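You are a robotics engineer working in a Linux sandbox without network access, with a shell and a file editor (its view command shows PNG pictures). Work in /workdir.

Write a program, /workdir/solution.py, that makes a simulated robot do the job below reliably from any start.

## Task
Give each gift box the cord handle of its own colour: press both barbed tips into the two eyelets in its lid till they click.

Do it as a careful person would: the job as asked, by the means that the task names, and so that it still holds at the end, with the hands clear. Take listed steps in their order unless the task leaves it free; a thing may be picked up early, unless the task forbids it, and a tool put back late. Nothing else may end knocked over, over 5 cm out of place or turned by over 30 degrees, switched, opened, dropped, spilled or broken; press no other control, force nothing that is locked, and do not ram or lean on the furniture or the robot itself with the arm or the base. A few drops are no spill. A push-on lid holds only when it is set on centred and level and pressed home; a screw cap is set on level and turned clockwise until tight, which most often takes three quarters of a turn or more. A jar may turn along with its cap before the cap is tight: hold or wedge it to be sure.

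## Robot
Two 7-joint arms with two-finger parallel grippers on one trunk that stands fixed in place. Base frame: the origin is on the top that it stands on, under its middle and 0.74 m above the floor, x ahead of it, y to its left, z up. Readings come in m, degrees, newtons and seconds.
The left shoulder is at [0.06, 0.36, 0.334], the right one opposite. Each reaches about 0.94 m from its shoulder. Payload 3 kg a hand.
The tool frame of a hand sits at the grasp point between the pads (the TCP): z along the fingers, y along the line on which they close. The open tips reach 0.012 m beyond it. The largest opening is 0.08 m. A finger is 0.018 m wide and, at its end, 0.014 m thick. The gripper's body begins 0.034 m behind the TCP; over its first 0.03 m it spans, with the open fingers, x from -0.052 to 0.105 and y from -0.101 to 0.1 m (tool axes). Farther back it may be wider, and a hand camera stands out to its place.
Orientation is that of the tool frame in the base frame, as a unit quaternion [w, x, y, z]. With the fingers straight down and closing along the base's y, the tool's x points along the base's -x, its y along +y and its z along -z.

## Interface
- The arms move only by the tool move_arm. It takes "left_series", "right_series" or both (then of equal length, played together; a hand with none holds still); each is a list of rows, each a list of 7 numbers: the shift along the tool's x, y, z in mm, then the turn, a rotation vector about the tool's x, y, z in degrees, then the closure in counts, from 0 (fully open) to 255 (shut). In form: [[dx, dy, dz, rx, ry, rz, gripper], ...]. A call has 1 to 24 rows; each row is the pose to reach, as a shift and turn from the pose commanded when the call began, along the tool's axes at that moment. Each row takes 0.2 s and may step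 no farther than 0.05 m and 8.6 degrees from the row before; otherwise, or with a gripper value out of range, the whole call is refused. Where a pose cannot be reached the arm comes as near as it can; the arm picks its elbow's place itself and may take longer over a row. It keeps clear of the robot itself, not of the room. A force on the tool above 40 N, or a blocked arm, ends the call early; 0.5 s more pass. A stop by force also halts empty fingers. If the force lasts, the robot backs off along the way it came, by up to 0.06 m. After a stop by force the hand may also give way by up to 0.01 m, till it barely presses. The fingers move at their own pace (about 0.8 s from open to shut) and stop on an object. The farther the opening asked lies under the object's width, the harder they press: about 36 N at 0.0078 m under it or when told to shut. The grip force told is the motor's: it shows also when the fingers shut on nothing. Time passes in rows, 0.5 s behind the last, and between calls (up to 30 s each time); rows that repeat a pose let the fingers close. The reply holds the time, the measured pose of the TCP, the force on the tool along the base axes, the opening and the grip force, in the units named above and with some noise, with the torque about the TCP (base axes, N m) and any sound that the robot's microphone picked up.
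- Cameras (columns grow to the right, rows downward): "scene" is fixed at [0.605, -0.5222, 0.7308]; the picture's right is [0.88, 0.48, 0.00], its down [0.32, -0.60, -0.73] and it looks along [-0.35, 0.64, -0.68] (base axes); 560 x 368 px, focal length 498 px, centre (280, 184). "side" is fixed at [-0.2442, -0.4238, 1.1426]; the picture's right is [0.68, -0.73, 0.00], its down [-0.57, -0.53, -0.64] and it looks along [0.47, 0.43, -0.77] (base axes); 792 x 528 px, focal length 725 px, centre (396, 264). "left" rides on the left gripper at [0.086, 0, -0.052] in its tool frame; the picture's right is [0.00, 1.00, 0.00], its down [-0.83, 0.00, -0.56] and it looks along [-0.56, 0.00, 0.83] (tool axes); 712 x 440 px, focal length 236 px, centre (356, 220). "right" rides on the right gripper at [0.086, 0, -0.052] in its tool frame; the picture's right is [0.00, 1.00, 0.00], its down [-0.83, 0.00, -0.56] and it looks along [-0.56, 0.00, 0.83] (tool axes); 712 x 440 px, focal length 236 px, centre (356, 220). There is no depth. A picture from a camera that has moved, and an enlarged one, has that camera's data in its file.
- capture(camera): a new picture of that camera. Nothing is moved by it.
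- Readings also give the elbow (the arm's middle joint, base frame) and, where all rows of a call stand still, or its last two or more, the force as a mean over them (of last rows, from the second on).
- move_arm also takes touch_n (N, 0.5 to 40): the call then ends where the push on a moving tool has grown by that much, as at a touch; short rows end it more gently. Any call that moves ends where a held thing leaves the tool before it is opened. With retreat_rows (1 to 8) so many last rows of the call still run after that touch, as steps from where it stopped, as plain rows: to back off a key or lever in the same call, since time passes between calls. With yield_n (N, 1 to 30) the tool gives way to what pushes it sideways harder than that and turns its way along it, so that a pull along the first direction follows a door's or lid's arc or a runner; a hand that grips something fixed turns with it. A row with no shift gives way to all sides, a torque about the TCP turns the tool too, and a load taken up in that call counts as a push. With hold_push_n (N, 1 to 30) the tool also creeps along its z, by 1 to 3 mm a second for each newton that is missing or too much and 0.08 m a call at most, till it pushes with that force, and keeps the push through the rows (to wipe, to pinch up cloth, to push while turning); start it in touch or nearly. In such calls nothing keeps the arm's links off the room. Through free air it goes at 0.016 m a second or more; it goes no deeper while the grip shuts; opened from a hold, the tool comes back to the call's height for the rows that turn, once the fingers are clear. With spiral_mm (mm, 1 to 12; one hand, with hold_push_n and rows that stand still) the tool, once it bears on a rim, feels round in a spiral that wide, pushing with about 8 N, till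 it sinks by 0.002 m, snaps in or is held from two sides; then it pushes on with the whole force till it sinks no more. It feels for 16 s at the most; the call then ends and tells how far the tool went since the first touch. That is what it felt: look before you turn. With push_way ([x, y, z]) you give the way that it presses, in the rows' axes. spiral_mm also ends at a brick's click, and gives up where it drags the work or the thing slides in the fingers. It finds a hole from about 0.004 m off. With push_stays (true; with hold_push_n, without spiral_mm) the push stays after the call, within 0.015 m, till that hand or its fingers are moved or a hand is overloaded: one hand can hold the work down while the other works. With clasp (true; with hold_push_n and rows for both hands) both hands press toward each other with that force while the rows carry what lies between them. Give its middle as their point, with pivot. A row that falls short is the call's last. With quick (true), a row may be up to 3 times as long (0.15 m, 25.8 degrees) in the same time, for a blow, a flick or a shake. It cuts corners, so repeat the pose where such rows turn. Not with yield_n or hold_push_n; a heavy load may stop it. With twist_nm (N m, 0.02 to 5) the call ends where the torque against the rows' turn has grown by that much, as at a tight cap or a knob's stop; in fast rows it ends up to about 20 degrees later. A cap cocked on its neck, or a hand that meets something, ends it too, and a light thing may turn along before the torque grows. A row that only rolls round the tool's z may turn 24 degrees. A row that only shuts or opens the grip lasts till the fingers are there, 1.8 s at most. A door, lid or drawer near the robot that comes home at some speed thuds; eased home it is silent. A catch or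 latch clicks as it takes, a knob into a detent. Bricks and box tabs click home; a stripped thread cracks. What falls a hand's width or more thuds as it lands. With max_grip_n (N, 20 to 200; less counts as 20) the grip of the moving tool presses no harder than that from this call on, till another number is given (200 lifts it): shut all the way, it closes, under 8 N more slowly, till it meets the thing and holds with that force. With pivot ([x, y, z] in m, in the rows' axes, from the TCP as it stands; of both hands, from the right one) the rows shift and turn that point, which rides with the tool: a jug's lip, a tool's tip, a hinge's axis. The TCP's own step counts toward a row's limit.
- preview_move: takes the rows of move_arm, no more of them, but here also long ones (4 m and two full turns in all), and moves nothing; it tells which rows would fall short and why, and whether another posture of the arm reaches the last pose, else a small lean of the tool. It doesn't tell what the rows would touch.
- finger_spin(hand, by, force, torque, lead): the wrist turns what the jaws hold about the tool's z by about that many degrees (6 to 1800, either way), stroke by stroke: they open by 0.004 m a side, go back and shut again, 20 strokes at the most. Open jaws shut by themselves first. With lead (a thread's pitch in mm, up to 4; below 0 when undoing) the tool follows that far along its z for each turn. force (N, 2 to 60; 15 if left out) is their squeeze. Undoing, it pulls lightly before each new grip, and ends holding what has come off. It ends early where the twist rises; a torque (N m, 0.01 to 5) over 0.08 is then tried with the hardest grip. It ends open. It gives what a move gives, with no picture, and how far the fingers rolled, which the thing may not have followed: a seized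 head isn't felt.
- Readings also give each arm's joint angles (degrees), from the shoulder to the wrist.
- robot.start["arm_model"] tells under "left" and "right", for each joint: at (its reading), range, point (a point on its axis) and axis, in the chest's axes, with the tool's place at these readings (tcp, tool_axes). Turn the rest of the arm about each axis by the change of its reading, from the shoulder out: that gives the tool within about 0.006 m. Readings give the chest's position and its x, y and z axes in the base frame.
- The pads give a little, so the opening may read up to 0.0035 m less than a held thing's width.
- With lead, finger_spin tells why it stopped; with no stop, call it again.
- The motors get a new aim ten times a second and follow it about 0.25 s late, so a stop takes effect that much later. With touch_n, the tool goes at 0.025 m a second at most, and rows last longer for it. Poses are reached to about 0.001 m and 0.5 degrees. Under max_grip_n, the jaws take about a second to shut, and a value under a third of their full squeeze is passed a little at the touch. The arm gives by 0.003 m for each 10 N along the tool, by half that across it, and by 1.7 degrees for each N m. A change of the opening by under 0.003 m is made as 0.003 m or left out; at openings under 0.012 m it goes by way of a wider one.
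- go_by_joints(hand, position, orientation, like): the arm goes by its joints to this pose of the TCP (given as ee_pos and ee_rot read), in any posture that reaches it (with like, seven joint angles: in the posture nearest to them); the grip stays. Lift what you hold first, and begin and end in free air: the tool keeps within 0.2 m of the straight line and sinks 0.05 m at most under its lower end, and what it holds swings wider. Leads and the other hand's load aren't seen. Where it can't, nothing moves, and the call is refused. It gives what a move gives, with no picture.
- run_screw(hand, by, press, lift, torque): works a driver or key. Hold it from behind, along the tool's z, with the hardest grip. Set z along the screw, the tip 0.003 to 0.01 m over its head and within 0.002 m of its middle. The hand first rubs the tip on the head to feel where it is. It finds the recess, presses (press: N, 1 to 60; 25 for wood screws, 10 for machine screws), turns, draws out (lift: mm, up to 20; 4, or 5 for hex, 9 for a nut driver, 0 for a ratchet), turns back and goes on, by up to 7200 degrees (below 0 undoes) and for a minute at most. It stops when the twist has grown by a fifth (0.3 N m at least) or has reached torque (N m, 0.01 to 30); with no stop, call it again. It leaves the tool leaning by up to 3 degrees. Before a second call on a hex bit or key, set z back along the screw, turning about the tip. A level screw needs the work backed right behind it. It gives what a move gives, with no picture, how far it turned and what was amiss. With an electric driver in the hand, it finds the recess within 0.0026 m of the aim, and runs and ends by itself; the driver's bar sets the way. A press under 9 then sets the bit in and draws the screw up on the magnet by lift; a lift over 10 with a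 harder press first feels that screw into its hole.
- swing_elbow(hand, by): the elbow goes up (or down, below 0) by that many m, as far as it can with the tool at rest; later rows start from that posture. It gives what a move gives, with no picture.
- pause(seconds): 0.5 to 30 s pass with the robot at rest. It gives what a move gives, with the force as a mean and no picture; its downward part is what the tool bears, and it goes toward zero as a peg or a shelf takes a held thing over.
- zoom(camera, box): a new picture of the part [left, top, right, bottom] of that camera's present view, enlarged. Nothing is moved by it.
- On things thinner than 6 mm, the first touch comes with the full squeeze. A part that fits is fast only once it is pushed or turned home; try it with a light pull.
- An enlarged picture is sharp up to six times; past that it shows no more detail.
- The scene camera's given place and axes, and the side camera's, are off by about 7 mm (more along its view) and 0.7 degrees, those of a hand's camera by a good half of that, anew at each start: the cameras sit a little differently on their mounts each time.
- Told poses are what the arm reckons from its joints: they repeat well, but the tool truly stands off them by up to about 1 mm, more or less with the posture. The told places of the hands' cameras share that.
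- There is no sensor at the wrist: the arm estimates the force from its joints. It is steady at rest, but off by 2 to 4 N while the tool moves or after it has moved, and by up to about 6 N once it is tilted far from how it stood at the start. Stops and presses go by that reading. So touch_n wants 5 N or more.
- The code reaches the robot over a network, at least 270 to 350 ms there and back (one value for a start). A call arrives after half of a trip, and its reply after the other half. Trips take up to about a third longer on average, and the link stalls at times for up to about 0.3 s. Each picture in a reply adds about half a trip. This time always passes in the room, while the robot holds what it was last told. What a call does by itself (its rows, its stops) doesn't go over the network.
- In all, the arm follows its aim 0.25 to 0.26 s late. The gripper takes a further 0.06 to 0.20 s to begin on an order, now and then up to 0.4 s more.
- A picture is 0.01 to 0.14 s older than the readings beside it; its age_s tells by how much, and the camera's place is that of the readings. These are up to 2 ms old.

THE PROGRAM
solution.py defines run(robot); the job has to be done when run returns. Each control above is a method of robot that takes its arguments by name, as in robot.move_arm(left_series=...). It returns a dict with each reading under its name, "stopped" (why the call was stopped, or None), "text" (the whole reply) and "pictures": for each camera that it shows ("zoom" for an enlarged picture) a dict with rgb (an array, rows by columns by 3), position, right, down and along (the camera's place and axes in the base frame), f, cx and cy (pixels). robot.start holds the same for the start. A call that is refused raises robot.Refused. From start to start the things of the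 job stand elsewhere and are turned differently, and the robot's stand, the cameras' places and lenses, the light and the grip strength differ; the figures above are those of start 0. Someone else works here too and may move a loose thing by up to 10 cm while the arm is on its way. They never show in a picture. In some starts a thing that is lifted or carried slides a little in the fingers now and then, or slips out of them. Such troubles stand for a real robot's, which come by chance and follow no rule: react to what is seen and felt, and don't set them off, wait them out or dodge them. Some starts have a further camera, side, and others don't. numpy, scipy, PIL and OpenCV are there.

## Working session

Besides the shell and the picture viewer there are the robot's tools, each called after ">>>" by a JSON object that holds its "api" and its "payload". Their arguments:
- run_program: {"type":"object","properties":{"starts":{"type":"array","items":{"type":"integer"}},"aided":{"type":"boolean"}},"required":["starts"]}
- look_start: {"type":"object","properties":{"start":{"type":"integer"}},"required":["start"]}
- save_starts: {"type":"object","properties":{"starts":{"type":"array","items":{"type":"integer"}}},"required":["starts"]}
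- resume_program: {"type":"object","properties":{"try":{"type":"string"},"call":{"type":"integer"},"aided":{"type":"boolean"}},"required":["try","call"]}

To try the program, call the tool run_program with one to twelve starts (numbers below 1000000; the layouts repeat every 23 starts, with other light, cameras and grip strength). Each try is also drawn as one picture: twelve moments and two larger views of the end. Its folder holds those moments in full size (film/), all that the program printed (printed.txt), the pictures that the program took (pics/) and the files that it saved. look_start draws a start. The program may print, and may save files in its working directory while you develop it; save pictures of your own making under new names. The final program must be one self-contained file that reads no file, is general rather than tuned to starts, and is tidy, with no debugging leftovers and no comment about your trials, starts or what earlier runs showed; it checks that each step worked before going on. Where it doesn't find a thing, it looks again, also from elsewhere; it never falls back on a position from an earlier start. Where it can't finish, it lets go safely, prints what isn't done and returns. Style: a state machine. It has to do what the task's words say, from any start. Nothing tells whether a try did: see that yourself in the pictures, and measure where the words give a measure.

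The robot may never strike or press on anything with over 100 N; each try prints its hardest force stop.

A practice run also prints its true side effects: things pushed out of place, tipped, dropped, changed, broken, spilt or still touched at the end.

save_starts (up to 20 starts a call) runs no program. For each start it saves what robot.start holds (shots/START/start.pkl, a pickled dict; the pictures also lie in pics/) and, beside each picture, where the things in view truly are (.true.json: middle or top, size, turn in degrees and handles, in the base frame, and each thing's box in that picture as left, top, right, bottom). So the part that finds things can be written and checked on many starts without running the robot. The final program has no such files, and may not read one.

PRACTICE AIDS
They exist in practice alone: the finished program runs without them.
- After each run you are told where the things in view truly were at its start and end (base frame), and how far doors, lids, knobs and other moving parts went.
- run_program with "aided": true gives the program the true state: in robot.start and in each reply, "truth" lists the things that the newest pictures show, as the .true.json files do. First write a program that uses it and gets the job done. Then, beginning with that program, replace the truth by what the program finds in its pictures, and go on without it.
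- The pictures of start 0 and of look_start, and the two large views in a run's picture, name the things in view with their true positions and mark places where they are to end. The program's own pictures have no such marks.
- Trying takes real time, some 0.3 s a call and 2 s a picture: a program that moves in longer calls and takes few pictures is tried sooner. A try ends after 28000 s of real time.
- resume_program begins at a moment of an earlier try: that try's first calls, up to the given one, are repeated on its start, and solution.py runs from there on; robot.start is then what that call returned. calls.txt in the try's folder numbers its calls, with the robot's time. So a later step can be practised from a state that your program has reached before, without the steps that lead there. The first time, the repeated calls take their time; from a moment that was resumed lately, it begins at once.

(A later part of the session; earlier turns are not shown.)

View /tmp/m.png

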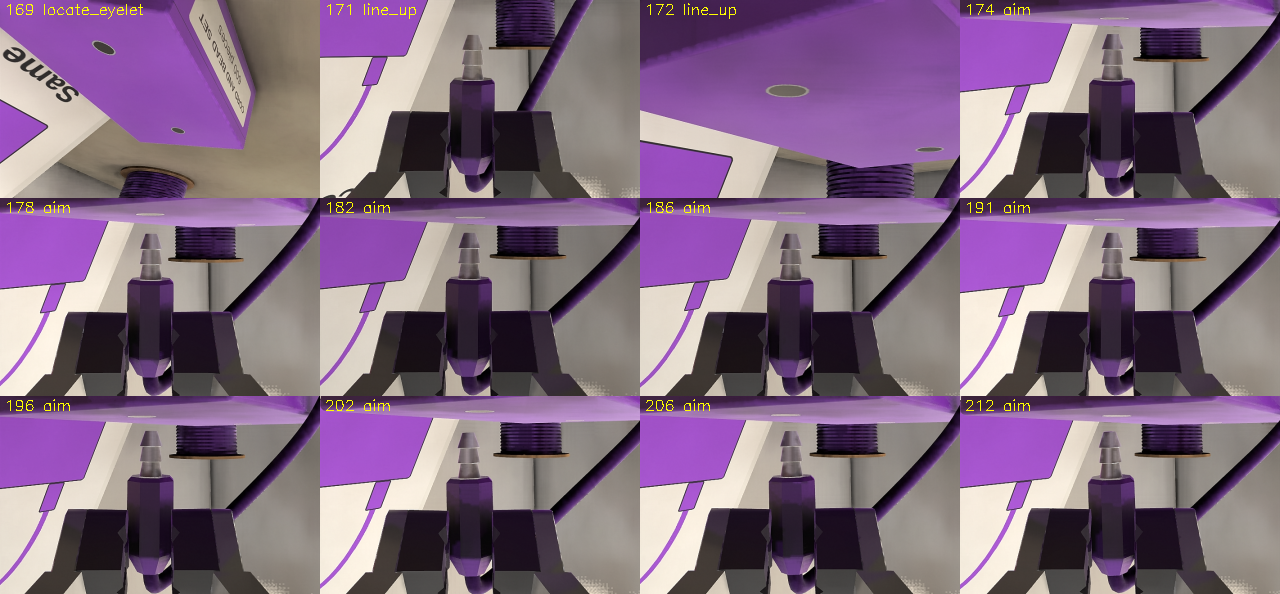

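```bash
cd /workdir && wc -l src/* && cat src/a_head.py && cat src/c_arm.py
```

```text
  170 src/a_head.py
  372 src/b_view.py
  201 src/c_arm.py
  442 src/d_world.py
  424 src/e_job.py
 1609 total
"""Give each gift box the cord handle of its own colour.

A tip is taken off the table with leaning fingers, turned barb-down and pressed
into an eyelet till it clicks. While the first tip is carried to its box, the
second is laid out on the table where a hand can take it next.

Lengths are in m and angles in degrees. A hand pose is (x, y, z, heading, tilt).
"""
from dataclasses import dataclass, field, replace
from itertools import product, takewhile

import cv2
import numpy as np
from scipy.ndimage import gaussian_filter1d, map_coordinates
from scipy.optimize import least_squares, minimize
from scipy.spatial.transform import Rotation

# The things.
USUAL_BOXES = 3
BOX_HALF = np.array([0.060, 0.0375, 0.030])
LID_Z = 0.0605
LID_AREA = 4 * BOX_HALF[0] * BOX_HALF[1]
EYELET_GAP = 0.072
EYELET_RADIUS = 0.0035
SLEEVE_LENGTH = 0.024
SLEEVE_RADIUS = 0.0063
BARB_LENGTH = 0.012
TIP_LENGTH = SLEEVE_LENGTH + BARB_LENGTH
CORD_LENGTH = 0.21
# A tip's outline: how far behind the nose, and how far from the axis.
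TIP_PROFILE = np.array([(0, 0), (0, 1.55), (4, 2.9), (4, 2.2), (8, 2.9), (8, 2.2), (12, 2.9),
                        (12, 5.15), (13, 6.0), (31.1, 6.0), (36.15, 3.05), (36.15, 0)]) / 1000

# The hand.
CAMERA_AT = np.array([0.086, 0.0, -0.052])
CAMERA_AXES = np.array([[0.0, 1.0, 0.0], [-0.827, 0.0, -0.562], [-0.562, 0.0, 0.827]]).T
SIDE_GIVE = 0.0001  # m per N
PARK_JOINTS = np.array([0.0, -40.0, 0.0, 100.0, 0.0, 120.0, 0.0])

# The method.
GRIP_BACK = 0.019
HEEL_BACK = 0.088
OPENING = 0.028
CAGE = 0.018
CARRY_Z = 0.34
LAY_OUT = 0.165
TRAIL = 0.18
HOVER = 0.028
SLANTS = (43.0, 50.0, 36.0)
PRESS_HEADINGS = np.arange(-150.0, 151.0, 10.0)
# While the second tip lands: how far out from the eyelet, how high, how much more upright and how far swung the hand is.
LAY_OUT_PATH = ((0.175, 0.32, 35, 1.0), (0.175, 0.245, 30, 1.0), (0.12, 0.17, 15, 0.6), (0.06, 0.125, 5, 0.2))
# Camera places for a view of the table; distance, heading and tilt for views of the eyelets.
VIEWPOINTS = ((0.30, 0.0, 0.50), (0.24, 0.2, 0.40), (0.24, -0.2, 0.40), (0.42, 0.15, 0.42), (0.42, -0.15, 0.42))
CALIBRATION_VIEWS = ((0.2, 0.0, 15.0), (0.27, 55.0, -15.0), (0.2, 0.0, -25.0), (0.27, -55.0, -15.0))
# Where to feel for an eyelet: ahead of and to the left of where it was seen.
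SEARCH = np.array([(0, 0), (-1, 0), (1, 0), (-2, 0), (2, 0), (-0.5, 0.8), (0.5, -0.8), (0.5, 0.8), (-0.5, -0.8)]) * 0.0024
DETOUR_COST = 3.0
PATIENCE = 16
MOST_FAULTS = 5

UP = np.array([0.0, 0.0, 1.0])
SIDE = np.array([0.0, 1.0, 0.0])
LEVEL = np.array([1.0, 1.0, 0.0])


# ---------------------------------------------------------------- geometry

def heading(angle):
    """Level unit vector(s) at this angle from the base's x."""
    a = np.radians(angle)
    return np.stack([np.cos(a), np.sin(a), np.zeros_like(a)], -1)


def bearing(vector):
    return float(np.degrees(np.arctan2(vector[1], vector[0])))


def length(vector):
    return np.sqrt(np.einsum("...i,...i", vector, vector))


def unit(vector):
    return vector / length(vector)[..., None]


def wrap(angle):
    return (angle + 180.0) % 360.0 - 180.0


def lean(angle, tilt):
    """Tool axes with the fingers leaning from straight down toward a heading, the camera behind them."""
    ahead, side = heading(angle), heading(np.add(angle, 90.0))
    t = np.radians(tilt)[..., None]
    x = -np.cos(t) * ahead - np.sin(t) * UP
    z = np.sin(t) * ahead - np.cos(t) * UP
    return np.stack([x, np.broadcast_to(side, x.shape), z], -1)


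def frames(poses):
    poses = np.asarray(poses, float)
    return poses[..., :3], lean(poses[..., 3], poses[..., 4])


def pose_with(tool_point, place, angle, tilt):
    """The pose that brings a point of the tool frame to a place."""
    return np.r_[place - lean(angle, tilt) @ tool_point, angle, tilt]


def raised(pose, by):
    return pose + np.r_[0.0, 0.0, by, 0.0, 0.0]


def at_height(pose, z):
    return raised(pose, z - pose[2])


def backed_off(pose):
    """The pose drawn back along the fingers and a little up."""
    return pose + np.r_[0.025 * UP - 0.06 * lean(*pose[3:])[:, 2], 0.0, 0.0]


def looking_at(target, distance, angle, tilt):
    """The pose that has the target in the middle of the hand camera's picture."""
    return pose_with(CAMERA_AT + distance * CAMERA_AXES[:, 2], target, angle, tilt)


def spin_of(turns):
    """The rotation vectors of rotation matrices, in radians."""
    sine = (turns[..., [2, 0, 1], [1, 2, 0]] - turns[..., [1, 2, 0], [2, 0, 1]]) / 2
    size = length(sine) + 1e-12
    return sine * (np.arctan2(size, (np.einsum("...ii", turns) - 1) / 2) / size)[..., None]


def block_distance(points, centre, angle, half):
    x, y, z = np.moveaxis(points - centre, -1, 0)
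    cos, sin = np.cos(np.radians(angle)), np.sin(np.radians(angle))
    out = np.abs([cos * x + sin * y, cos * y - sin * x, z]) - np.reshape(half, (3,) + (1,) * x.ndim)
    return np.sqrt((np.maximum(out, 0.0) ** 2).sum(0)) + np.minimum(out.max(0), 0.0)


def rod_distance(points, start, end, radius):
    offset, way = points - np.asarray(start, float), np.subtract(end, start)
    along, size = offset @ way, way @ way + 1e-12
    share = np.clip(along / size, 0.0, 1.0)
    return np.sqrt(np.abs(np.einsum("...i,...i", offset, offset) + share * (share * size - 2 * along))) - radius


def block_skin(low, high, spacing=21.0):
    """Points all over a block's faces, as spheres of no radius."""
    ticks = [np.linspace(a, b, int(np.ceil((b - a) / spacing)) + 1) for a, b in zip(low, high)]
    grid = np.array(list(product(*ticks)))
    skin = grid[((grid == low) | (grid == high)).any(1)]
    return np.c_[skin, np.zeros(len(skin))]


def hand_spheres():
    """The hand, its camera and the wrist as (x, y, z, radius) in the tool frame; the fingers are apart."""
    body = [block_skin((-17, -102, -60), (17, 102, -34)), block_skin((-28, -102, -110), (28, 102, -70)),
            block_skin((-52, -17, -83), (-30, 17, -45)), block_skin((75, -14, -84), (110, 14, -49)),
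            [(x, 0, -105 + 0.4 * x, 8) for x in (40, 55, 70)],
            [(0, 0, z, 48) for z in (-130, -165, -200, -235)],
            [(0, y, -145, 25) for y in (-70, 70)]]
    gap = OPENING * 500
    fingers = [(x, side * (gap + y), z, 0) for x in (-9, 9) for side in (-1, 1)
               for y, z in ((0, 12), (14, 12), (14, -6), (26, -24))]
    return np.vstack(body) / 1000, np.array(fingers) / 1000


HAND_BODY, HAND_FINGERS = hand_spheres()


# ---------------------------------------------------------------- the arms

class Chain:
    """An arm's kinematics, for many postures at once."""

    def __init__(self, model, chest):
        self.rest = np.array(model["at"])
        self.low, self.high = np.array(model["range"]).T
        self.points = np.array(model["point"]) + chest
        self.axes = unit(np.array(model["axis"]))
        crosses = [np.cross(np.eye(3), axis) for axis in self.axes]
        self.terms = [np.c_[cross, cross @ cross, *line] for cross, *line in zip(crosses, self.points, self.axes)]
        self.tcp = np.array(model["tcp"]) + chest
        self.tool = np.array(model["tool_axes"]).T

    def forward(self, joints):
        """The tool's places and axes, and each joint's point and axis."""
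        count = len(joints)
        turn, shift = np.eye(3)[..., None].repeat(count, 2), np.zeros((3, count))
        points, axes = np.zeros((7, 3, count)), np.zeros((7, 3, count))
        for i, angle in enumerate(np.radians(joints - self.rest).T):
            terms = self.terms[i].T @ turn
            points[i], axes[i] = terms[:, 6] + shift, terms[:, 7]
            turn = turn + np.sin(angle) * terms[:, :3] + (1 - np.cos(angle)) * terms[:, 3:6]
            shift = points[i] - self.points[i] @ turn
        return [np.moveaxis(part, -1, 0) for part in (self.tcp @ turn + shift, self.tool.T @ turn, points, axes)]

    def seeds(self, place, turn):
        """First guesses for each tool pose, with the elbow and the wrist in several postures."""
        postures = np.array([(swing, 30, -0.7 * swing, 130, wrist, 30, 0)
                             for swing in (-40, -20, 0, 25, 45, 62, 80) for wrist in (-120, 0, 120)], float)
        joints = np.tile(postures, (len(place), 1))
        place, turn = np.repeat(place, len(postures), 0), np.repeat(turn, len(postures), 0)
        reach = place - 0.2 * turn[:, :, 2] - self.points[0]
        joints[:, 0] += np.degrees(np.arctan2(reach[:, 1], reach[:, 0])) * self.axes[0, 2]
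        _, tool, _, axes = self.forward(joints)
        rest = tool.transpose(0, 2, 1) @ turn
        roll = np.arctan2(rest[:, 1, 0] - rest[:, 0, 1], rest[:, 0, 0] + rest[:, 1, 1])
        joints[:, 6] += np.degrees(roll) * np.sign((axes[:, 6] * tool[:, :, 2]).sum(1))
        return joints, len(postures)

    def solve(self, place, turn, joints, fresh=False, lever=0.3):
        """Joint angles near the given ones, and how far inside their ranges they are (below 0: no solution).

        A fresh guess first keeps its shoulder's swing, then gives it up to get off the joints' limits.
        The lever weighs the tool's turn against its place.
        """
        middle, span = (self.low + self.high) / 2, (self.high - self.low) / 2
        for left in range(18 if fresh else 7, 0, -1):
            at, tool, points, axes = self.forward(joints)
            error = np.c_[place - at, lever * spin_of(turn @ tool.transpose(0, 2, 1))]
            slope = np.concatenate([np.cross(axes, at[:, None] - points), lever * axes], 2)
            wish = np.zeros_like(joints)
            if left > 9:
                slope[:, 0] = 0.0
            elif fresh and left > 2:
                joints = middle + wrap(joints - middle)
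                wish = np.radians(np.sign(middle - joints) * np.clip(np.abs(joints - middle) - span + 16, 0, 16))
            error_left = error - np.einsum("nj,njk->nk", wish, slope)
            inner = slope.transpose(0, 2, 1) @ slope + 1e-4 * np.eye(6)
            step = wish + (slope @ np.linalg.solve(inner, error_left[..., None]))[..., 0]
            joints = joints + np.degrees(step * np.minimum(1.0, 0.6 / (np.abs(step).max(1, keepdims=True) + 1e-9)))
        margin = (span - np.abs(joints - middle)).min(1)
        return joints, np.where(length(error) < 0.002, margin, -99.0)

    def link_spheres(self, joints):
        """The elbow, the forearm and the wrist as spheres' middles."""
        points, axes = self.forward(joints)[2:]
        share = np.linspace(0.0, 1.0, 6)[:, None]
        elbow, across = points[:, 3, None], 0.05 * axes[:, 3, None]
        forearm = elbow * (1 - share) + points[:, 5, None] * share
        return np.concatenate([elbow + across, elbow - across, forearm], 1)

    def parked_line(self):
        """A line through the parked arm, from its foot to its hand."""
        place, _, points, _ = self.forward(PARK_JOINTS[None])
        return [points[0, 0] * LEVEL, points[0, 0], points[0, 2], points[0, 5], place[0] + 0.05 * UP]


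class Arm:
    """One arm: its readings, its moves and its camera."""

    def __init__(self, robot, side):
        self.robot, self.side = robot, side
        self.chain = Chain(robot.start["arm_model"][side], np.array(robot.start["chest position"]))
        self.neighbour = [point * [1, -1, 1] for point in self.chain.parked_line()]
        self.reply = robot.start
        self.closure = 0.0
        self.mount = np.zeros(6)
        self.parked = False
        lens = robot.start["pictures"][side]
        self.focal, self.picture_size = lens["f"], np.array(lens["rgb"].shape[1::-1])

    def read(self, name):
        return np.array(self.reply[f"{self.side}_{name}"], float)

    @property
    def place(self):
        return self.read("ee_pos")

    @property
    def turn(self):
        return Rotation.from_quat(np.roll(self.read("ee_rot"), -1)).as_matrix()

    @property
    def joints(self):
        return self.read("joint angles")

    @property
    def pose(self):
        turn = self.turn
        angle = bearing(turn[:, 1]) - 90.0
        return np.r_[self.place, angle, np.degrees(np.arctan2(turn[:, 2] @ heading(angle), -turn[2, 2]))]

    @property
    def holds(self):
        """Whether the fingers are shut on something as thick as a tip."""
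        return self.closure > 250 and 0.008 < self.read("gripper_width") < 0.015

    def send(self, rows, **options):
        self.reply = self.robot.move_arm(**{f"{self.side}_series": rows}, **options)
        return not self.reply["stopped"]

    def row(self, origin, place, turn):
        shift = origin[1].T @ (place - origin[0]) * 1000
        spin = Rotation.from_matrix(origin[1].T @ turn).as_rotvec(degrees=True)
        return [*map(float, shift), *map(float, spin), self.closure]

    def steps(self, poses, stride, swing):
        """Tool frames from here through the poses, no more than a stride and a swing apart."""
        steps = [(self.place, self.turn)]
        for place, turn in zip(*frames(poses)):
            last_place, last_turn = steps[-1]
            spin = Rotation.from_matrix(last_turn.T @ turn).as_rotvec(degrees=True)
            count = int(max(np.linalg.norm(place - last_place) / stride, np.linalg.norm(spin) / swing)) + 1
            steps += [(last_place + (place - last_place) * share,
                       last_turn @ Rotation.from_rotvec(spin * share, degrees=True).as_matrix())
                      for share in np.arange(1, count + 1) / count]
        return steps

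    def reaches(self, poses):
        """Whether the robot expects to get through these poses from its present posture."""
        steps = self.steps(poses, 0.25, 30.0)
        rows = [self.row(steps[0], *step) for step in steps[1:25]]
        return "short" not in self.robot.preview_move(**{f"{self.side}_series": rows})["text"]

    def follow(self, poses, stride=0.035, **options):
        """Go through the poses in straight lines; tell whether the last one was reached."""
        steps = self.steps(poses, stride, 7.5)
        for first in range(0, len(steps) - 1, 22):
            if not self.send([self.row(steps[first], *step) for step in steps[first + 1:first + 23]], **options):
                return False
        return self.is_at(*steps[-1])

    def is_at(self, place, turn):
        off = Rotation.from_matrix(self.turn.T @ turn).magnitude()
        return np.linalg.norm(self.place - place) < 0.005 and np.degrees(off) < 3.0

    def nudge(self, shift, **options):
        """Shift the commanded pose by a short step in base axes."""
        row = self.row((np.zeros(3), self.turn), np.asarray(shift, float), self.turn)
        return self.send([row, row], **options)

    def set_opening(self, width):
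        self.closure = float(255 * (1 - width / 0.08))

    def grip(self, width):
        self.set_opening(width)
        self.send([[0, 0, 0, 0, 0, 0, self.closure]] * 3)

    def swing_to(self, joints, splits=2):
        """Go to a posture by the joints, in shorter legs if need be; tell whether that worked."""
        place, turn = (part[0] for part in self.chain.forward(joints[None])[:2])
        quaternion = np.roll(Rotation.from_matrix(turn).as_quat(), 1)
        try:
            self.reply = self.robot.go_by_joints(hand=self.side, position=place.tolist(),
                                                 orientation=quaternion.tolist(), like=joints.tolist())
        except self.robot.Refused:
            return splits > 0 and all(self.swing_to(stop, splits - 1) for stop in ((self.joints + joints) / 2, joints))
        return self.is_at(place, turn) and not self.reply["stopped"]

    def from_camera(self, point):
        return CAMERA_AXES.T @ (self.turn.T @ (point - self.place) - CAMERA_AT)

    def sees(self, point):
        """Whether a point is in the part of the camera's picture that the fingers leave free."""
        right, down, along = self.from_camera(point)
        return abs(right) < 1.35 * along and -0.85 * along < down < 0.05 * along

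    def look(self, target=None, radius=None):
        """A picture from the hand's camera: all of it, or enlarged about a target."""
        if target is None:
            return View(self.robot.capture(camera=self.side)["pictures"][self.side], self.mount)
        seen = self.from_camera(target)
        depth, size = max(seen[2], 0.02), self.picture_size
        half = size / size[1] * np.clip(self.focal * radius / depth, size[1] / 12, size[1] / 2)
        middle = np.clip(size / 2 + self.focal * seen[:2] / depth, half, size - half)
        box = np.round(np.r_[middle - half, middle + half]).astype(int).tolist()
        return View(self.robot.zoom(camera=self.side, box=box)["pictures"]["zoom"], self.mount)
```

```bash
cd /workdir && cat src/d_world.py
```

```text
# ---------------------------------------------------------------- the table and what is on it

@dataclass(eq=False)
class Box:
    hue: float
    middle: np.ndarray
    angle: float
    seated: list = field(default_factory=lambda: [False, False])
    mishaps: int = 0

    @property
    def empty(self):
        return [which for which in (0, 1) if not self.seated[which]]

    @property
    def anchor(self):
        """Where the cord leaves the tip that is in, or None."""
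        return self.eyelet(self.seated.index(True)) + SLEEVE_LENGTH * UP if any(self.seated) else None

    def eyelet(self, which):
        return self.middle + (which - 0.5) * EYELET_GAP * heading(self.angle)

    def corners(self):
        axes = np.array([heading(self.angle), heading(self.angle + 90.0), UP])
        return self.middle * [1, 1, 0.5] + (np.array(list(product((-1, 1), repeat=3))) * BOX_HALF) @ axes


@dataclass(eq=False)
class Tip:
    """A tip that lies flat: the middle of its sleeve's front face and its barb's heading.

    It is covered when another handle lies across its cord.
    """
    box: Box
    front: np.ndarray
    angle: float
    score: float = 0.0
    covered: bool = False

    @property
    def middle(self):
        return self.front - SLEEVE_LENGTH / 2 * heading(self.angle)

    def is_apart_from(self, other):
        return np.linalg.norm(self.middle - other.middle) > 0.011


@dataclass(eq=False)
class Hold:
    """A tip in the fingers: its nose in the tool frame, and its slant from the tool's x toward the tool's z."""
    nose: np.ndarray
    slant: float
    is_seen: bool = True

    @classmethod
    def of(cls, tip, place, turn):
        axis = heading(tip.angle) @ turn
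        nose = (tip.front + BARB_LENGTH * heading(tip.angle) - place) @ turn
        return cls(nose * [1, 0, 1], bearing(axis[::2]))

    @property
    def axis(self):
        return heading(self.slant)[[0, 2, 1]]

    @property
    def middle(self):
        return self.nose - TIP_LENGTH / 2 * self.axis

    @property
    def is_fit_to_press(self):
        """Whether the tip slants so that the hand can set it upright, and stands out far enough."""
        return 27.0 < self.slant < 62.0 and self.nose @ self.axis > 0.026

    def is_like(self, other):
        return length(self.nose - other.nose) < 0.0013 and abs(self.slant - other.slant) < 3.0

    def upright(self, place, angle):
        """The hand's pose that has the nose at a place, pointing down."""
        return pose_with(self.nose, place, angle, 90.0 - self.slant)


class World:
    """What the arms have to keep clear of."""

    def __init__(self):
        self.boxes = []
        self.tips = []
        self.cords = {}
        self.chart_foot = 0.52

    def distance(self, points, arm=None):
        """From points to the nearest thing on the table or round it; for an arm, the other arm is one of them."""
        x, y, z = np.moveaxis(points, -1, 0)
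        behind = x - self.chart_foot
        gaps = [np.maximum(0.486 * z - 0.874 * behind, z - 0.235), 0.19 - behind, 0.56 - np.abs(y),
                rod_distance(points, (0, 0, 0), (0, 0, 0.04), 0.06),
                block_distance(points, (-0.015, 0, 0.1), 0.0, (0.1, 0.035, 0.02)),
                rod_distance(points, (0, 0, 0.1), (-0.17, 0, 0.8), 0.03)]
        if arm is not None:
            gaps += [rod_distance(points, *ends, 0.125) for ends in zip(arm.neighbour, arm.neighbour[1:])]
        for box in self.boxes:
            gaps.append(block_distance(points, box.middle * [1, 1, 0.5], box.angle, BOX_HALF))
            gaps += [rod_distance(points, box.eyelet(which), box.eyelet(which) + 0.02 * UP, 0.007)
                     for which in (0, 1) if box.seated[which]]
        return np.min(gaps, 0)

    def hand_cost(self, arm, place, turn, slack=0.0):
        """How tight it is for the hand at each tool pose; infinite where it would touch."""
        body = place[:, None] + HAND_BODY[:, :3] @ turn.transpose(0, 2, 1)
        fingers = place[:, None] + HAND_FINGERS[:, :3] @ turn.transpose(0, 2, 1)
        room = (np.minimum(self.distance(body, arm) + slack, body[..., 2] + 0.004) - HAND_BODY[:, 3]).min(1)
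        return 2 * squeeze(room, 0.005, 0.025) + squeeze(self.distance(fingers).min(1) + slack / 3, 0.001, 0.004)

    def cord_gap(self, start, end, boxes):
        """How far from a line on the table the handles of these boxes keep, but for a few specks."""
        places = np.vstack([np.ones((6, 3))] + [self.cords[box] for box in boxes if box in self.cords])
        return np.partition(rod_distance(places * LEVEL, start * LEVEL, end * LEVEL, 0.0), 5)[5]

    def tangle(self, start, end, box):
        """How likely this box's handle is to catch another when laid along a line: from 0 to 1."""
        gap = self.cord_gap(start, end, [other for other in self.boxes if other is not box])
        return float(np.clip((0.06 - gap) / 0.05, 0.0, 1.0) ** 2)

    def table_room(self, arms, start, end):
        """How far a line on the table keeps from the boxes, the chart and the robot."""
        places = np.linspace(start, end, 6) * LEVEL + 0.03 * UP
        return min(self.distance(places, arm).min() for arm in arms)

    def arm_cost(self, arm, joints):
        links = arm.chain.link_spheres(joints)
        return squeeze(np.minimum(self.distance(links, arm), links[..., 2]).min(1) - 0.065, 0.005, 0.05)


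def squeeze(room, least, ample):
    """A cost that is nothing with ample room, 1 with the least, and infinite below that."""
    return np.where(room < least, np.inf, np.clip((ample - room) / (ample - least), 0.0, 1.0) ** 2)


# ---------------------------------------------------------------- planning

@dataclass(eq=False)
class Plan:
    """Poses for a hand to follow, with the arm's posture at each."""
    cost: float
    arm: Arm
    poses: np.ndarray
    joints: np.ndarray
    about: object = None

    def is_like(self, other):
        off = np.abs(self.poses[-1] - other.poses[-1])
        return self.arm is other.arm and off[:3].max() < 0.03 and np.abs(wrap(off[3:])).max() < 12.0


def easiest(plans):
    return sorted((plan for plan in plans if np.isfinite(plan.cost)), key=lambda plan: plan.cost)


def least_cost(plans):
    return min((plan.cost for plan in plans), default=np.inf)


def rate(world, arm, options, key=0):
    """Plans for those options (path, cost of its own, what it is about) that the arm can follow, easiest first.

    The postures are chosen at the pose numbered key.
    """
    if not options:
        return []
    paths = np.array([option[0] for option in options], float)
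    order = sorted(range(paths.shape[1]), key=lambda k: abs(k - key))
    place, turn = frames(paths)
    tight = np.zeros(len(paths))
    for k in order:
        free = np.isfinite(tight)
        tight[free] = np.maximum(tight[free], world.hand_cost(arm, place[free, k], turn[free, k]))
    index = np.flatnonzero(np.isfinite(tight))
    if not len(index):
        return []
    first, count = arm.chain.seeds(place[index, key], turn[index, key])
    index = np.repeat(index, count)
    joints, strain = np.zeros((len(index), len(order), 7)), np.zeros(len(index))
    for k in order:
        guess = first if k == key else joints[:, k + np.sign(key - k)]
        joints[:, k], margin = arm.chain.solve(place[index, k], turn[index, k], guess, fresh=k == key)
        strain = np.maximum(strain, squeeze(margin, 3.0, 22.0) + world.arm_cost(arm, joints[:, k]))
        keep = np.isfinite(strain)
        index, joints, strain = index[keep], joints[keep], strain[keep]
        if not len(index):
            return []
    total = tight[index] + strain + (joints[:, key, 2] / 150.0) ** 2
    best = {(index[i], *np.round(joints[i, key, 4:] / 90.0)): i for i in np.argsort(-total)}
    return easiest(Plan(total[i] + options[n][1], arm, paths[n], joints[i], options[n][2])
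                   for (n, *_), i in best.items())


def routes(world, arm, start, goal, load=None):
    """(cost, postures to go through) for the ways from one posture to another, easiest first.

    The load is the box whose handle is in the hand. It is carried low over the open table;
    where its cord is fast in the box, the hand stays near there and turns little.
    """
    anchor = load and load.anchor
    ends, turns = arm.chain.forward(np.array([start, goal]))[:2]
    cramped = np.isinf(world.hand_cost(arm, ends[:1], turns[:1]) + world.arm_cost(arm, start[None]))[0]
    ways = [[goal]]
    if anchor is None:
        ways += [[(start + goal) / 2 + [swing, -lift, 0, -lift / 2, 0, 0, 0], goal]
                 for lift, swing in product((15, 30), (0, -25, 25))] + [[PARK_JOINTS, goal]]
    for count in (1, 2, 3):
        share = np.arange(1, count + 1)[:, None] / (count + 1)
        places = ends[0] + (ends[1] - ends[0]) * share + 0.02 * UP
        joints, margin = arm.chain.solve(places, turns[0], start + (goal - start) * share, lever=0.0)
        if margin.min() > 2.0:
            ways.append([*joints, goal])

    def cost(way):
        stops = [start, *way]
        joints = np.vstack([np.linspace(a, b, 24 // len(way) + 2)[1:] for a, b in zip(stops, stops[1:])])
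        place, turn = arm.chain.forward(joints)[:2]
        tight = world.hand_cost(arm, place, turn) + world.arm_cost(arm, joints)
        escape = np.argmax(np.isfinite(tight)) if cramped else 0
        dip = max(ends[:, 2].min() - 0.02 - place[:, 2].min(), 0.0)
        total = tight[escape:].max() + 0.5 * escape + 30 * dip + 0.1 * len(way)
        if load is not None:
            total += 8 * np.maximum(place.max(0) - [load.middle[0], np.inf, CARRY_Z + 0.04], 0.0).sum()
        if anchor is not None:
            swing = length(spin_of(turn[:-1].transpose(0, 2, 1) @ turn[1:])).sum()
            total += squeeze(CORD_LENGTH - np.linalg.norm(place - anchor, axis=1).max(), 0.025, 0.05)
            total += (np.degrees(swing) / 180.0) ** 4
        return float(total)

    return sorted((way for way in zip(map(cost, ways), ways) if np.isfinite(way[0])), key=lambda way: way[0])


def effort(start, goal):
    return float((((goal - start) / 250.0) ** 2).sum())


def reached_from(world, start, plans, load=None, count=6):
    """The easiest of the plans when the way to them from a posture is counted in."""
    plans = easiest(replace(plan, cost=plan.cost + effort(start, plan.joints[0])) for plan in plans)[:count]
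    for plan in plans:
        ways = routes(world, plan.arm, start, plan.joints[0], load)
        plan.cost += ways[0][0] if ways else np.inf
    return easiest(plans)


def grasp_pose(tip, angle, tilt):
    """The pose that has the sleeve between the pads and the fingers' lowest edge just off the table."""
    slope = np.radians(abs(tilt))
    place = tip.front - GRIP_BACK * heading(tip.angle)
    return np.r_[place[:2], 0.001 + 0.012 * np.cos(slope) + 0.009 * np.sin(slope), angle, tilt]


def way_down(grasp, box):
    """Straight down to a grasp, from as high as the tip can be lifted again."""
    return [at_height(grasp, 0.14 if any(box.seated) else CARRY_Z), raised(grasp, 0.11), raised(grasp, 0.035), grasp]


def way_in(hold, eyelet, angle):
    """From over the eyelet to the seat, and away along the fingers."""
    seat = hold.upright(eyelet - BARB_LENGTH * UP, angle)
    return [hold.upright(eyelet + HOVER * UP, angle), seat, backed_off(seat)]


def crowding(world, tip):
    """The cost of cords where the fingers close on a tip; another handle's may be lifted along."""
    place, side = tip.front - GRIP_BACK * heading(tip.angle), heading(tip.angle + 90.0)
    own = min(world.cord_gap(place + 0.02 * way, place + 0.026 * way, [tip.box]) for way in (side, -side))
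    other = world.cord_gap(place - 0.024 * side, place + 0.024 * side, set(world.boxes) - {tip.box})
    return 1.5 * (own < 0.008) + 7.0 * (other < 0.014) + 4.0 * tip.covered


def usual_hold(slant):
    """How a tip sits in fingers that took it leaning toward its barb."""
    tip = Tip(None, SLEEVE_RADIUS * UP, 0.0)
    return Hold.of(tip, *frames(grasp_pose(tip, 180.0, -slant)))


def slant_cost(slant):
    return ((slant - SLANTS[0]) / 15.0) ** 2


def plan_takes(world, arm, tips, slant):
    """Plans for taking any of these tips with the fingers leaning toward the barb."""
    def has_room(tip):
        """At the steepest slant the hand's heel is too low to pass over another tip."""
        heel = tip.front - HEEL_BACK * heading(tip.angle)
        return slant < max(SLANTS) or all(np.linalg.norm(other.middle - heel) > 0.04
                                          for other in world.tips if other.box is not tip.box)

    return rate(world, arm, [(way_down(grasp_pose(tip, tip.angle + 180.0, -slant), tip.box), slant_cost(slant), tip)
                             for tip in filter(has_room, tips)], key=3)


def plan_any_take(world, arm, tips, turns=(180.0, 0.0)):
    """Plans for taking a tip in whatever way there is room for; with the camera over its barb it can be regripped."""
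    options = [(way_down(grasp_pose(tip, tip.angle + turn, tilt), tip.box), (tilt / 60.0) ** 2 + DETOUR_COST * (not turn), tip)
               for tip, turn, tilt in product(tips, turns, (-42, -28, -14, 0, 14, 24))]
    return rate(world, arm, options, key=3)


def plan_last_eyelet(world, arm, hold, box):
    """Plans for pressing a held tip into the eyelet that is left."""
    which, = box.empty
    eyelet = box.eyelet(which)
    to_first = bearing(box.middle - eyelet)
    options = [([hold.upright(eyelet + 0.08 * UP, angle)] + way_in(hold, eyelet, angle),
                float(abs(wrap(angle + 180.0 - to_first)) < 25.0), which) for angle in PRESS_HEADINGS]
    return rate(world, arm, options, key=2)


def plan_first_eyelet(world, arm, hold, box, ways_out):
    """Plans for letting the hanging tip down on the table and going on from there to an eyelet in view."""
    seats = rate(world, arm, [(way_in(hold, box.eyelet(which), angle), 0.0, (which, angle))
                              for which, angle in product((0, 1), PRESS_HEADINGS)], key=1)
    seats, plans = sorted({seat.about for seat in seats}), []
    for swings in ((0.0,), (-35.0, 35.0), (-75.0, 75.0)):
        options = []
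        for (which, out, cost), (there, angle), swing in product(ways_out, seats, swings):
            if which == there and abs(wrap(out - angle)) >= 75.0:
                last = way_in(hold, box.eyelet(which), angle)
                path = [np.r_[last[0][:2] + far * heading(out)[:2], z, angle + share * swing, last[0][4] - upright]
                        for far, z, upright, share in LAY_OUT_PATH]
                options.append((path + last, cost + abs(swing) / 100.0, which))
        plans += rate(world, arm, options, key=len(LAY_OUT_PATH) + 1)
        if least_cost(plans) < 4.0:
            break
    return easiest(plans)


def second_tip_costs(world, arms, tips):
    """For places where the second tip of a box might lie: how hard it would be to take it at all, and to press it in."""
    any_way, direct = dict.fromkeys(tips, 10.0), dict.fromkeys(tips, 10.0)
    for arm in arms:
        for take in plan_any_take(world, arm, tips, turns=(180.0,)):
            any_way[take.about] = min(any_way[take.about], take.cost)
        for slant in SLANTS:
            presses = plan_last_eyelet(world, arm, usual_hold(slant), tips[0].box)
            for take, press in product(plan_takes(world, arm, tips, slant), presses):
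                twist = (wrap(press.poses[0, 3] - take.poses[0, 3]) / 130.0) ** 4
                cost = take.cost + press.cost + effort(take.joints[0], press.joints[0]) + twist
                direct[take.about] = min(direct[take.about], cost)
    return np.array(list(any_way.values())), np.array(list(direct.values()))


def lay_outs(world, arms, box):
    """For a box without tips: (eyelet, heading from it, cost) for each good way to lay out the second tip."""
    found = []
    for which in (0, 1):
        tips = [Tip(box, (box.eyelet(which) + LAY_OUT * heading(out)) * LEVEL + SLEEVE_RADIUS * UP, out)
                for out in range(60, 301, 10)]
        box.seated[which] = True
        any_way, direct = second_tip_costs(world, arms, tips)
        box.seated[which] = False
        costs = gaussian_filter1d(0.8 * any_way + 0.2 * direct, 1.0, mode="constant", cval=10.0) + 0.5 * direct.min()
        for tip, cost in zip(tips, costs):
            line = tip.front - 0.06 * heading(tip.angle), tip.front + 0.02 * heading(tip.angle)
            if world.table_room(arms, *line) > 0.025:
                found.append((which, tip.angle, cost + 6.0 * world.tangle(*line, box)))
    return sorted(found, key=lambda way: way[2])[:10]


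def plan_presses(world, arms, box):
    """For each arm and slant: the plans for pressing the box's next tip in."""
    if any(box.seated):
        return {(arm, slant): plan_last_eyelet(world, arm, usual_hold(slant), box) for arm, slant in product(arms, SLANTS)}
    ways_out = lay_outs(world, arms, box)
    return {(arm, slant): plan_first_eyelet(world, arm, usual_hold(slant), box, ways_out)
            for arm, slant in product(arms, SLANTS)}


def onward_cost(world, joints, presses, box):
    """How hard it is to get from a posture to the best of these presses; only a tethered tip may have no way there."""
    return least_cost(reached_from(world, joints, presses, box) if any(box.seated) else presses)


def plan_handle(world, arms, box, tips):
    """Plans for taking one of these tips, with what follows counted in: pressing it in, or else a regrip first."""
    plans, presses = [], plan_presses(world, arms, box)
    for arm in arms:
        for slant in SLANTS:
            plans += [replace(take, cost=take.cost + onward_cost(world, take.joints[0], presses[arm, slant], box))
                      for take in plan_takes(world, arm, tips, slant)[:3]]
        rest = min(20.0, *(least_cost(presses[arm, slant]) for slant in SLANTS)) + any(box.seated)
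        plans += [replace(take, cost=take.cost + DETOUR_COST + rest) for take in plan_any_take(world, arm, tips)]
    return easiest(plans)


def free_spots(world, arms, box):
    """(cost, tip, where its cord comes from) for places where a box's tip can be laid."""
    def lying(place, angle):
        return Tip(box, place * LEVEL + SLEEVE_RADIUS * UP, angle)

    if any(box.seated):
        spots = [((turn / 90.0) ** 2, lying(box.anchor + (LAY_OUT - abs(turn) / 4000) * heading(out), out + turn),
                  box.anchor + 0.08 * heading(out))
                 for out, turn in product(range(70, 291, 10), (0, 15, -15, 30, -30, 60, -60, 100, -100, 140, -140))]
    else:
        tips = [lying(np.array([x, y, 0.0]), angle) for x, y, angle in
                product((0.16, 0.22, 0.28, 0.34), np.arange(-0.4, 0.41, 0.08), range(0, 360, 30))]
        spots = [(0.3 * bool(bend), tip, tip.front - TRAIL * heading(tip.angle + bend))
                 for tip, bend in product(tips, (0, -50, 50))]
    return [(cost + 6.0 * world.tangle(source, tip.front, box), tip, source) for cost, tip, source in spots
            if world.table_room(arms, source, tip.front) > 0.025]


def plan_lay_down(world, arms, arm, hold, box, regrip):
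    """Plans for laying the held tip flat with its cord drawn out behind it.

    Those that are about a tip end with a new grip on it, the others with the hand drawn back.
    """
    backward = hold.axis[0] < 0
    tilt = np.clip(-wrap(hold.slant - 180.0 * backward), -50.0, 24.0)
    stops = ((0.0, 0.12),) if any(box.seated) else ((1.0, 0.32), (1.0, 0.245), (0.45, 0.115))
    spots, plans = free_spots(world, arms, box), []
    presses = plan_presses(world, arms, box) if regrip and not backward else {}
    for slant in [slant for slant in SLANTS if presses.get((arm, slant))] + [None] if spots else []:
        takes = [grasp_pose(tip, tip.angle + 180.0, -(slant or SLANTS[0])) for _, tip, _ in spots]
        tight = np.minimum(world.hand_cost(arm, *frames(takes)), np.inf if slant else 3.0)
        options = []
        for (cost, tip, source), take, more in zip(spots, takes, tight):
            nose = tip.front + BARB_LENGTH * heading(tip.angle)
            end = pose_with(hold.nose, nose, tip.angle + 180.0 * (not backward), tilt)
            end[2] = max(end[2], grasp_pose(tip, 0.0, tilt)[2]) + 0.001
            back = np.r_[(source - end[:3])[:2], 0.0, 0.0, 0.0]
            last = take if slant else backed_off(end)
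            path = [at_height(end + share * back, z) for share, z in stops] + [raised(end, 0.025), end]
            options.append((path + [last, at_height(last, 0.14)], cost + more, tip if slant else None))
        options = sorted(options, key=lambda option: option[1])[:400]
        for plan in rate(world, arm, options, key=len(stops) + 2)[:8]:
            onward = onward_cost(world, plan.joints[-1], presses[arm, slant], box) if slant else 20.0
            plans.append(replace(plan, cost=plan.cost + onward + slant_cost(slant or SLANTS[0])))
    return easiest(plans)


def plan_put_back(world, arm, grasp, box):
    """Plans for putting the held tip back where it was taken."""
    return rate(world, arm, [(way_down(grasp, box) + [raised(grasp, 0.035), raised(grasp, 0.11)], 40.0, None)], key=3)
```

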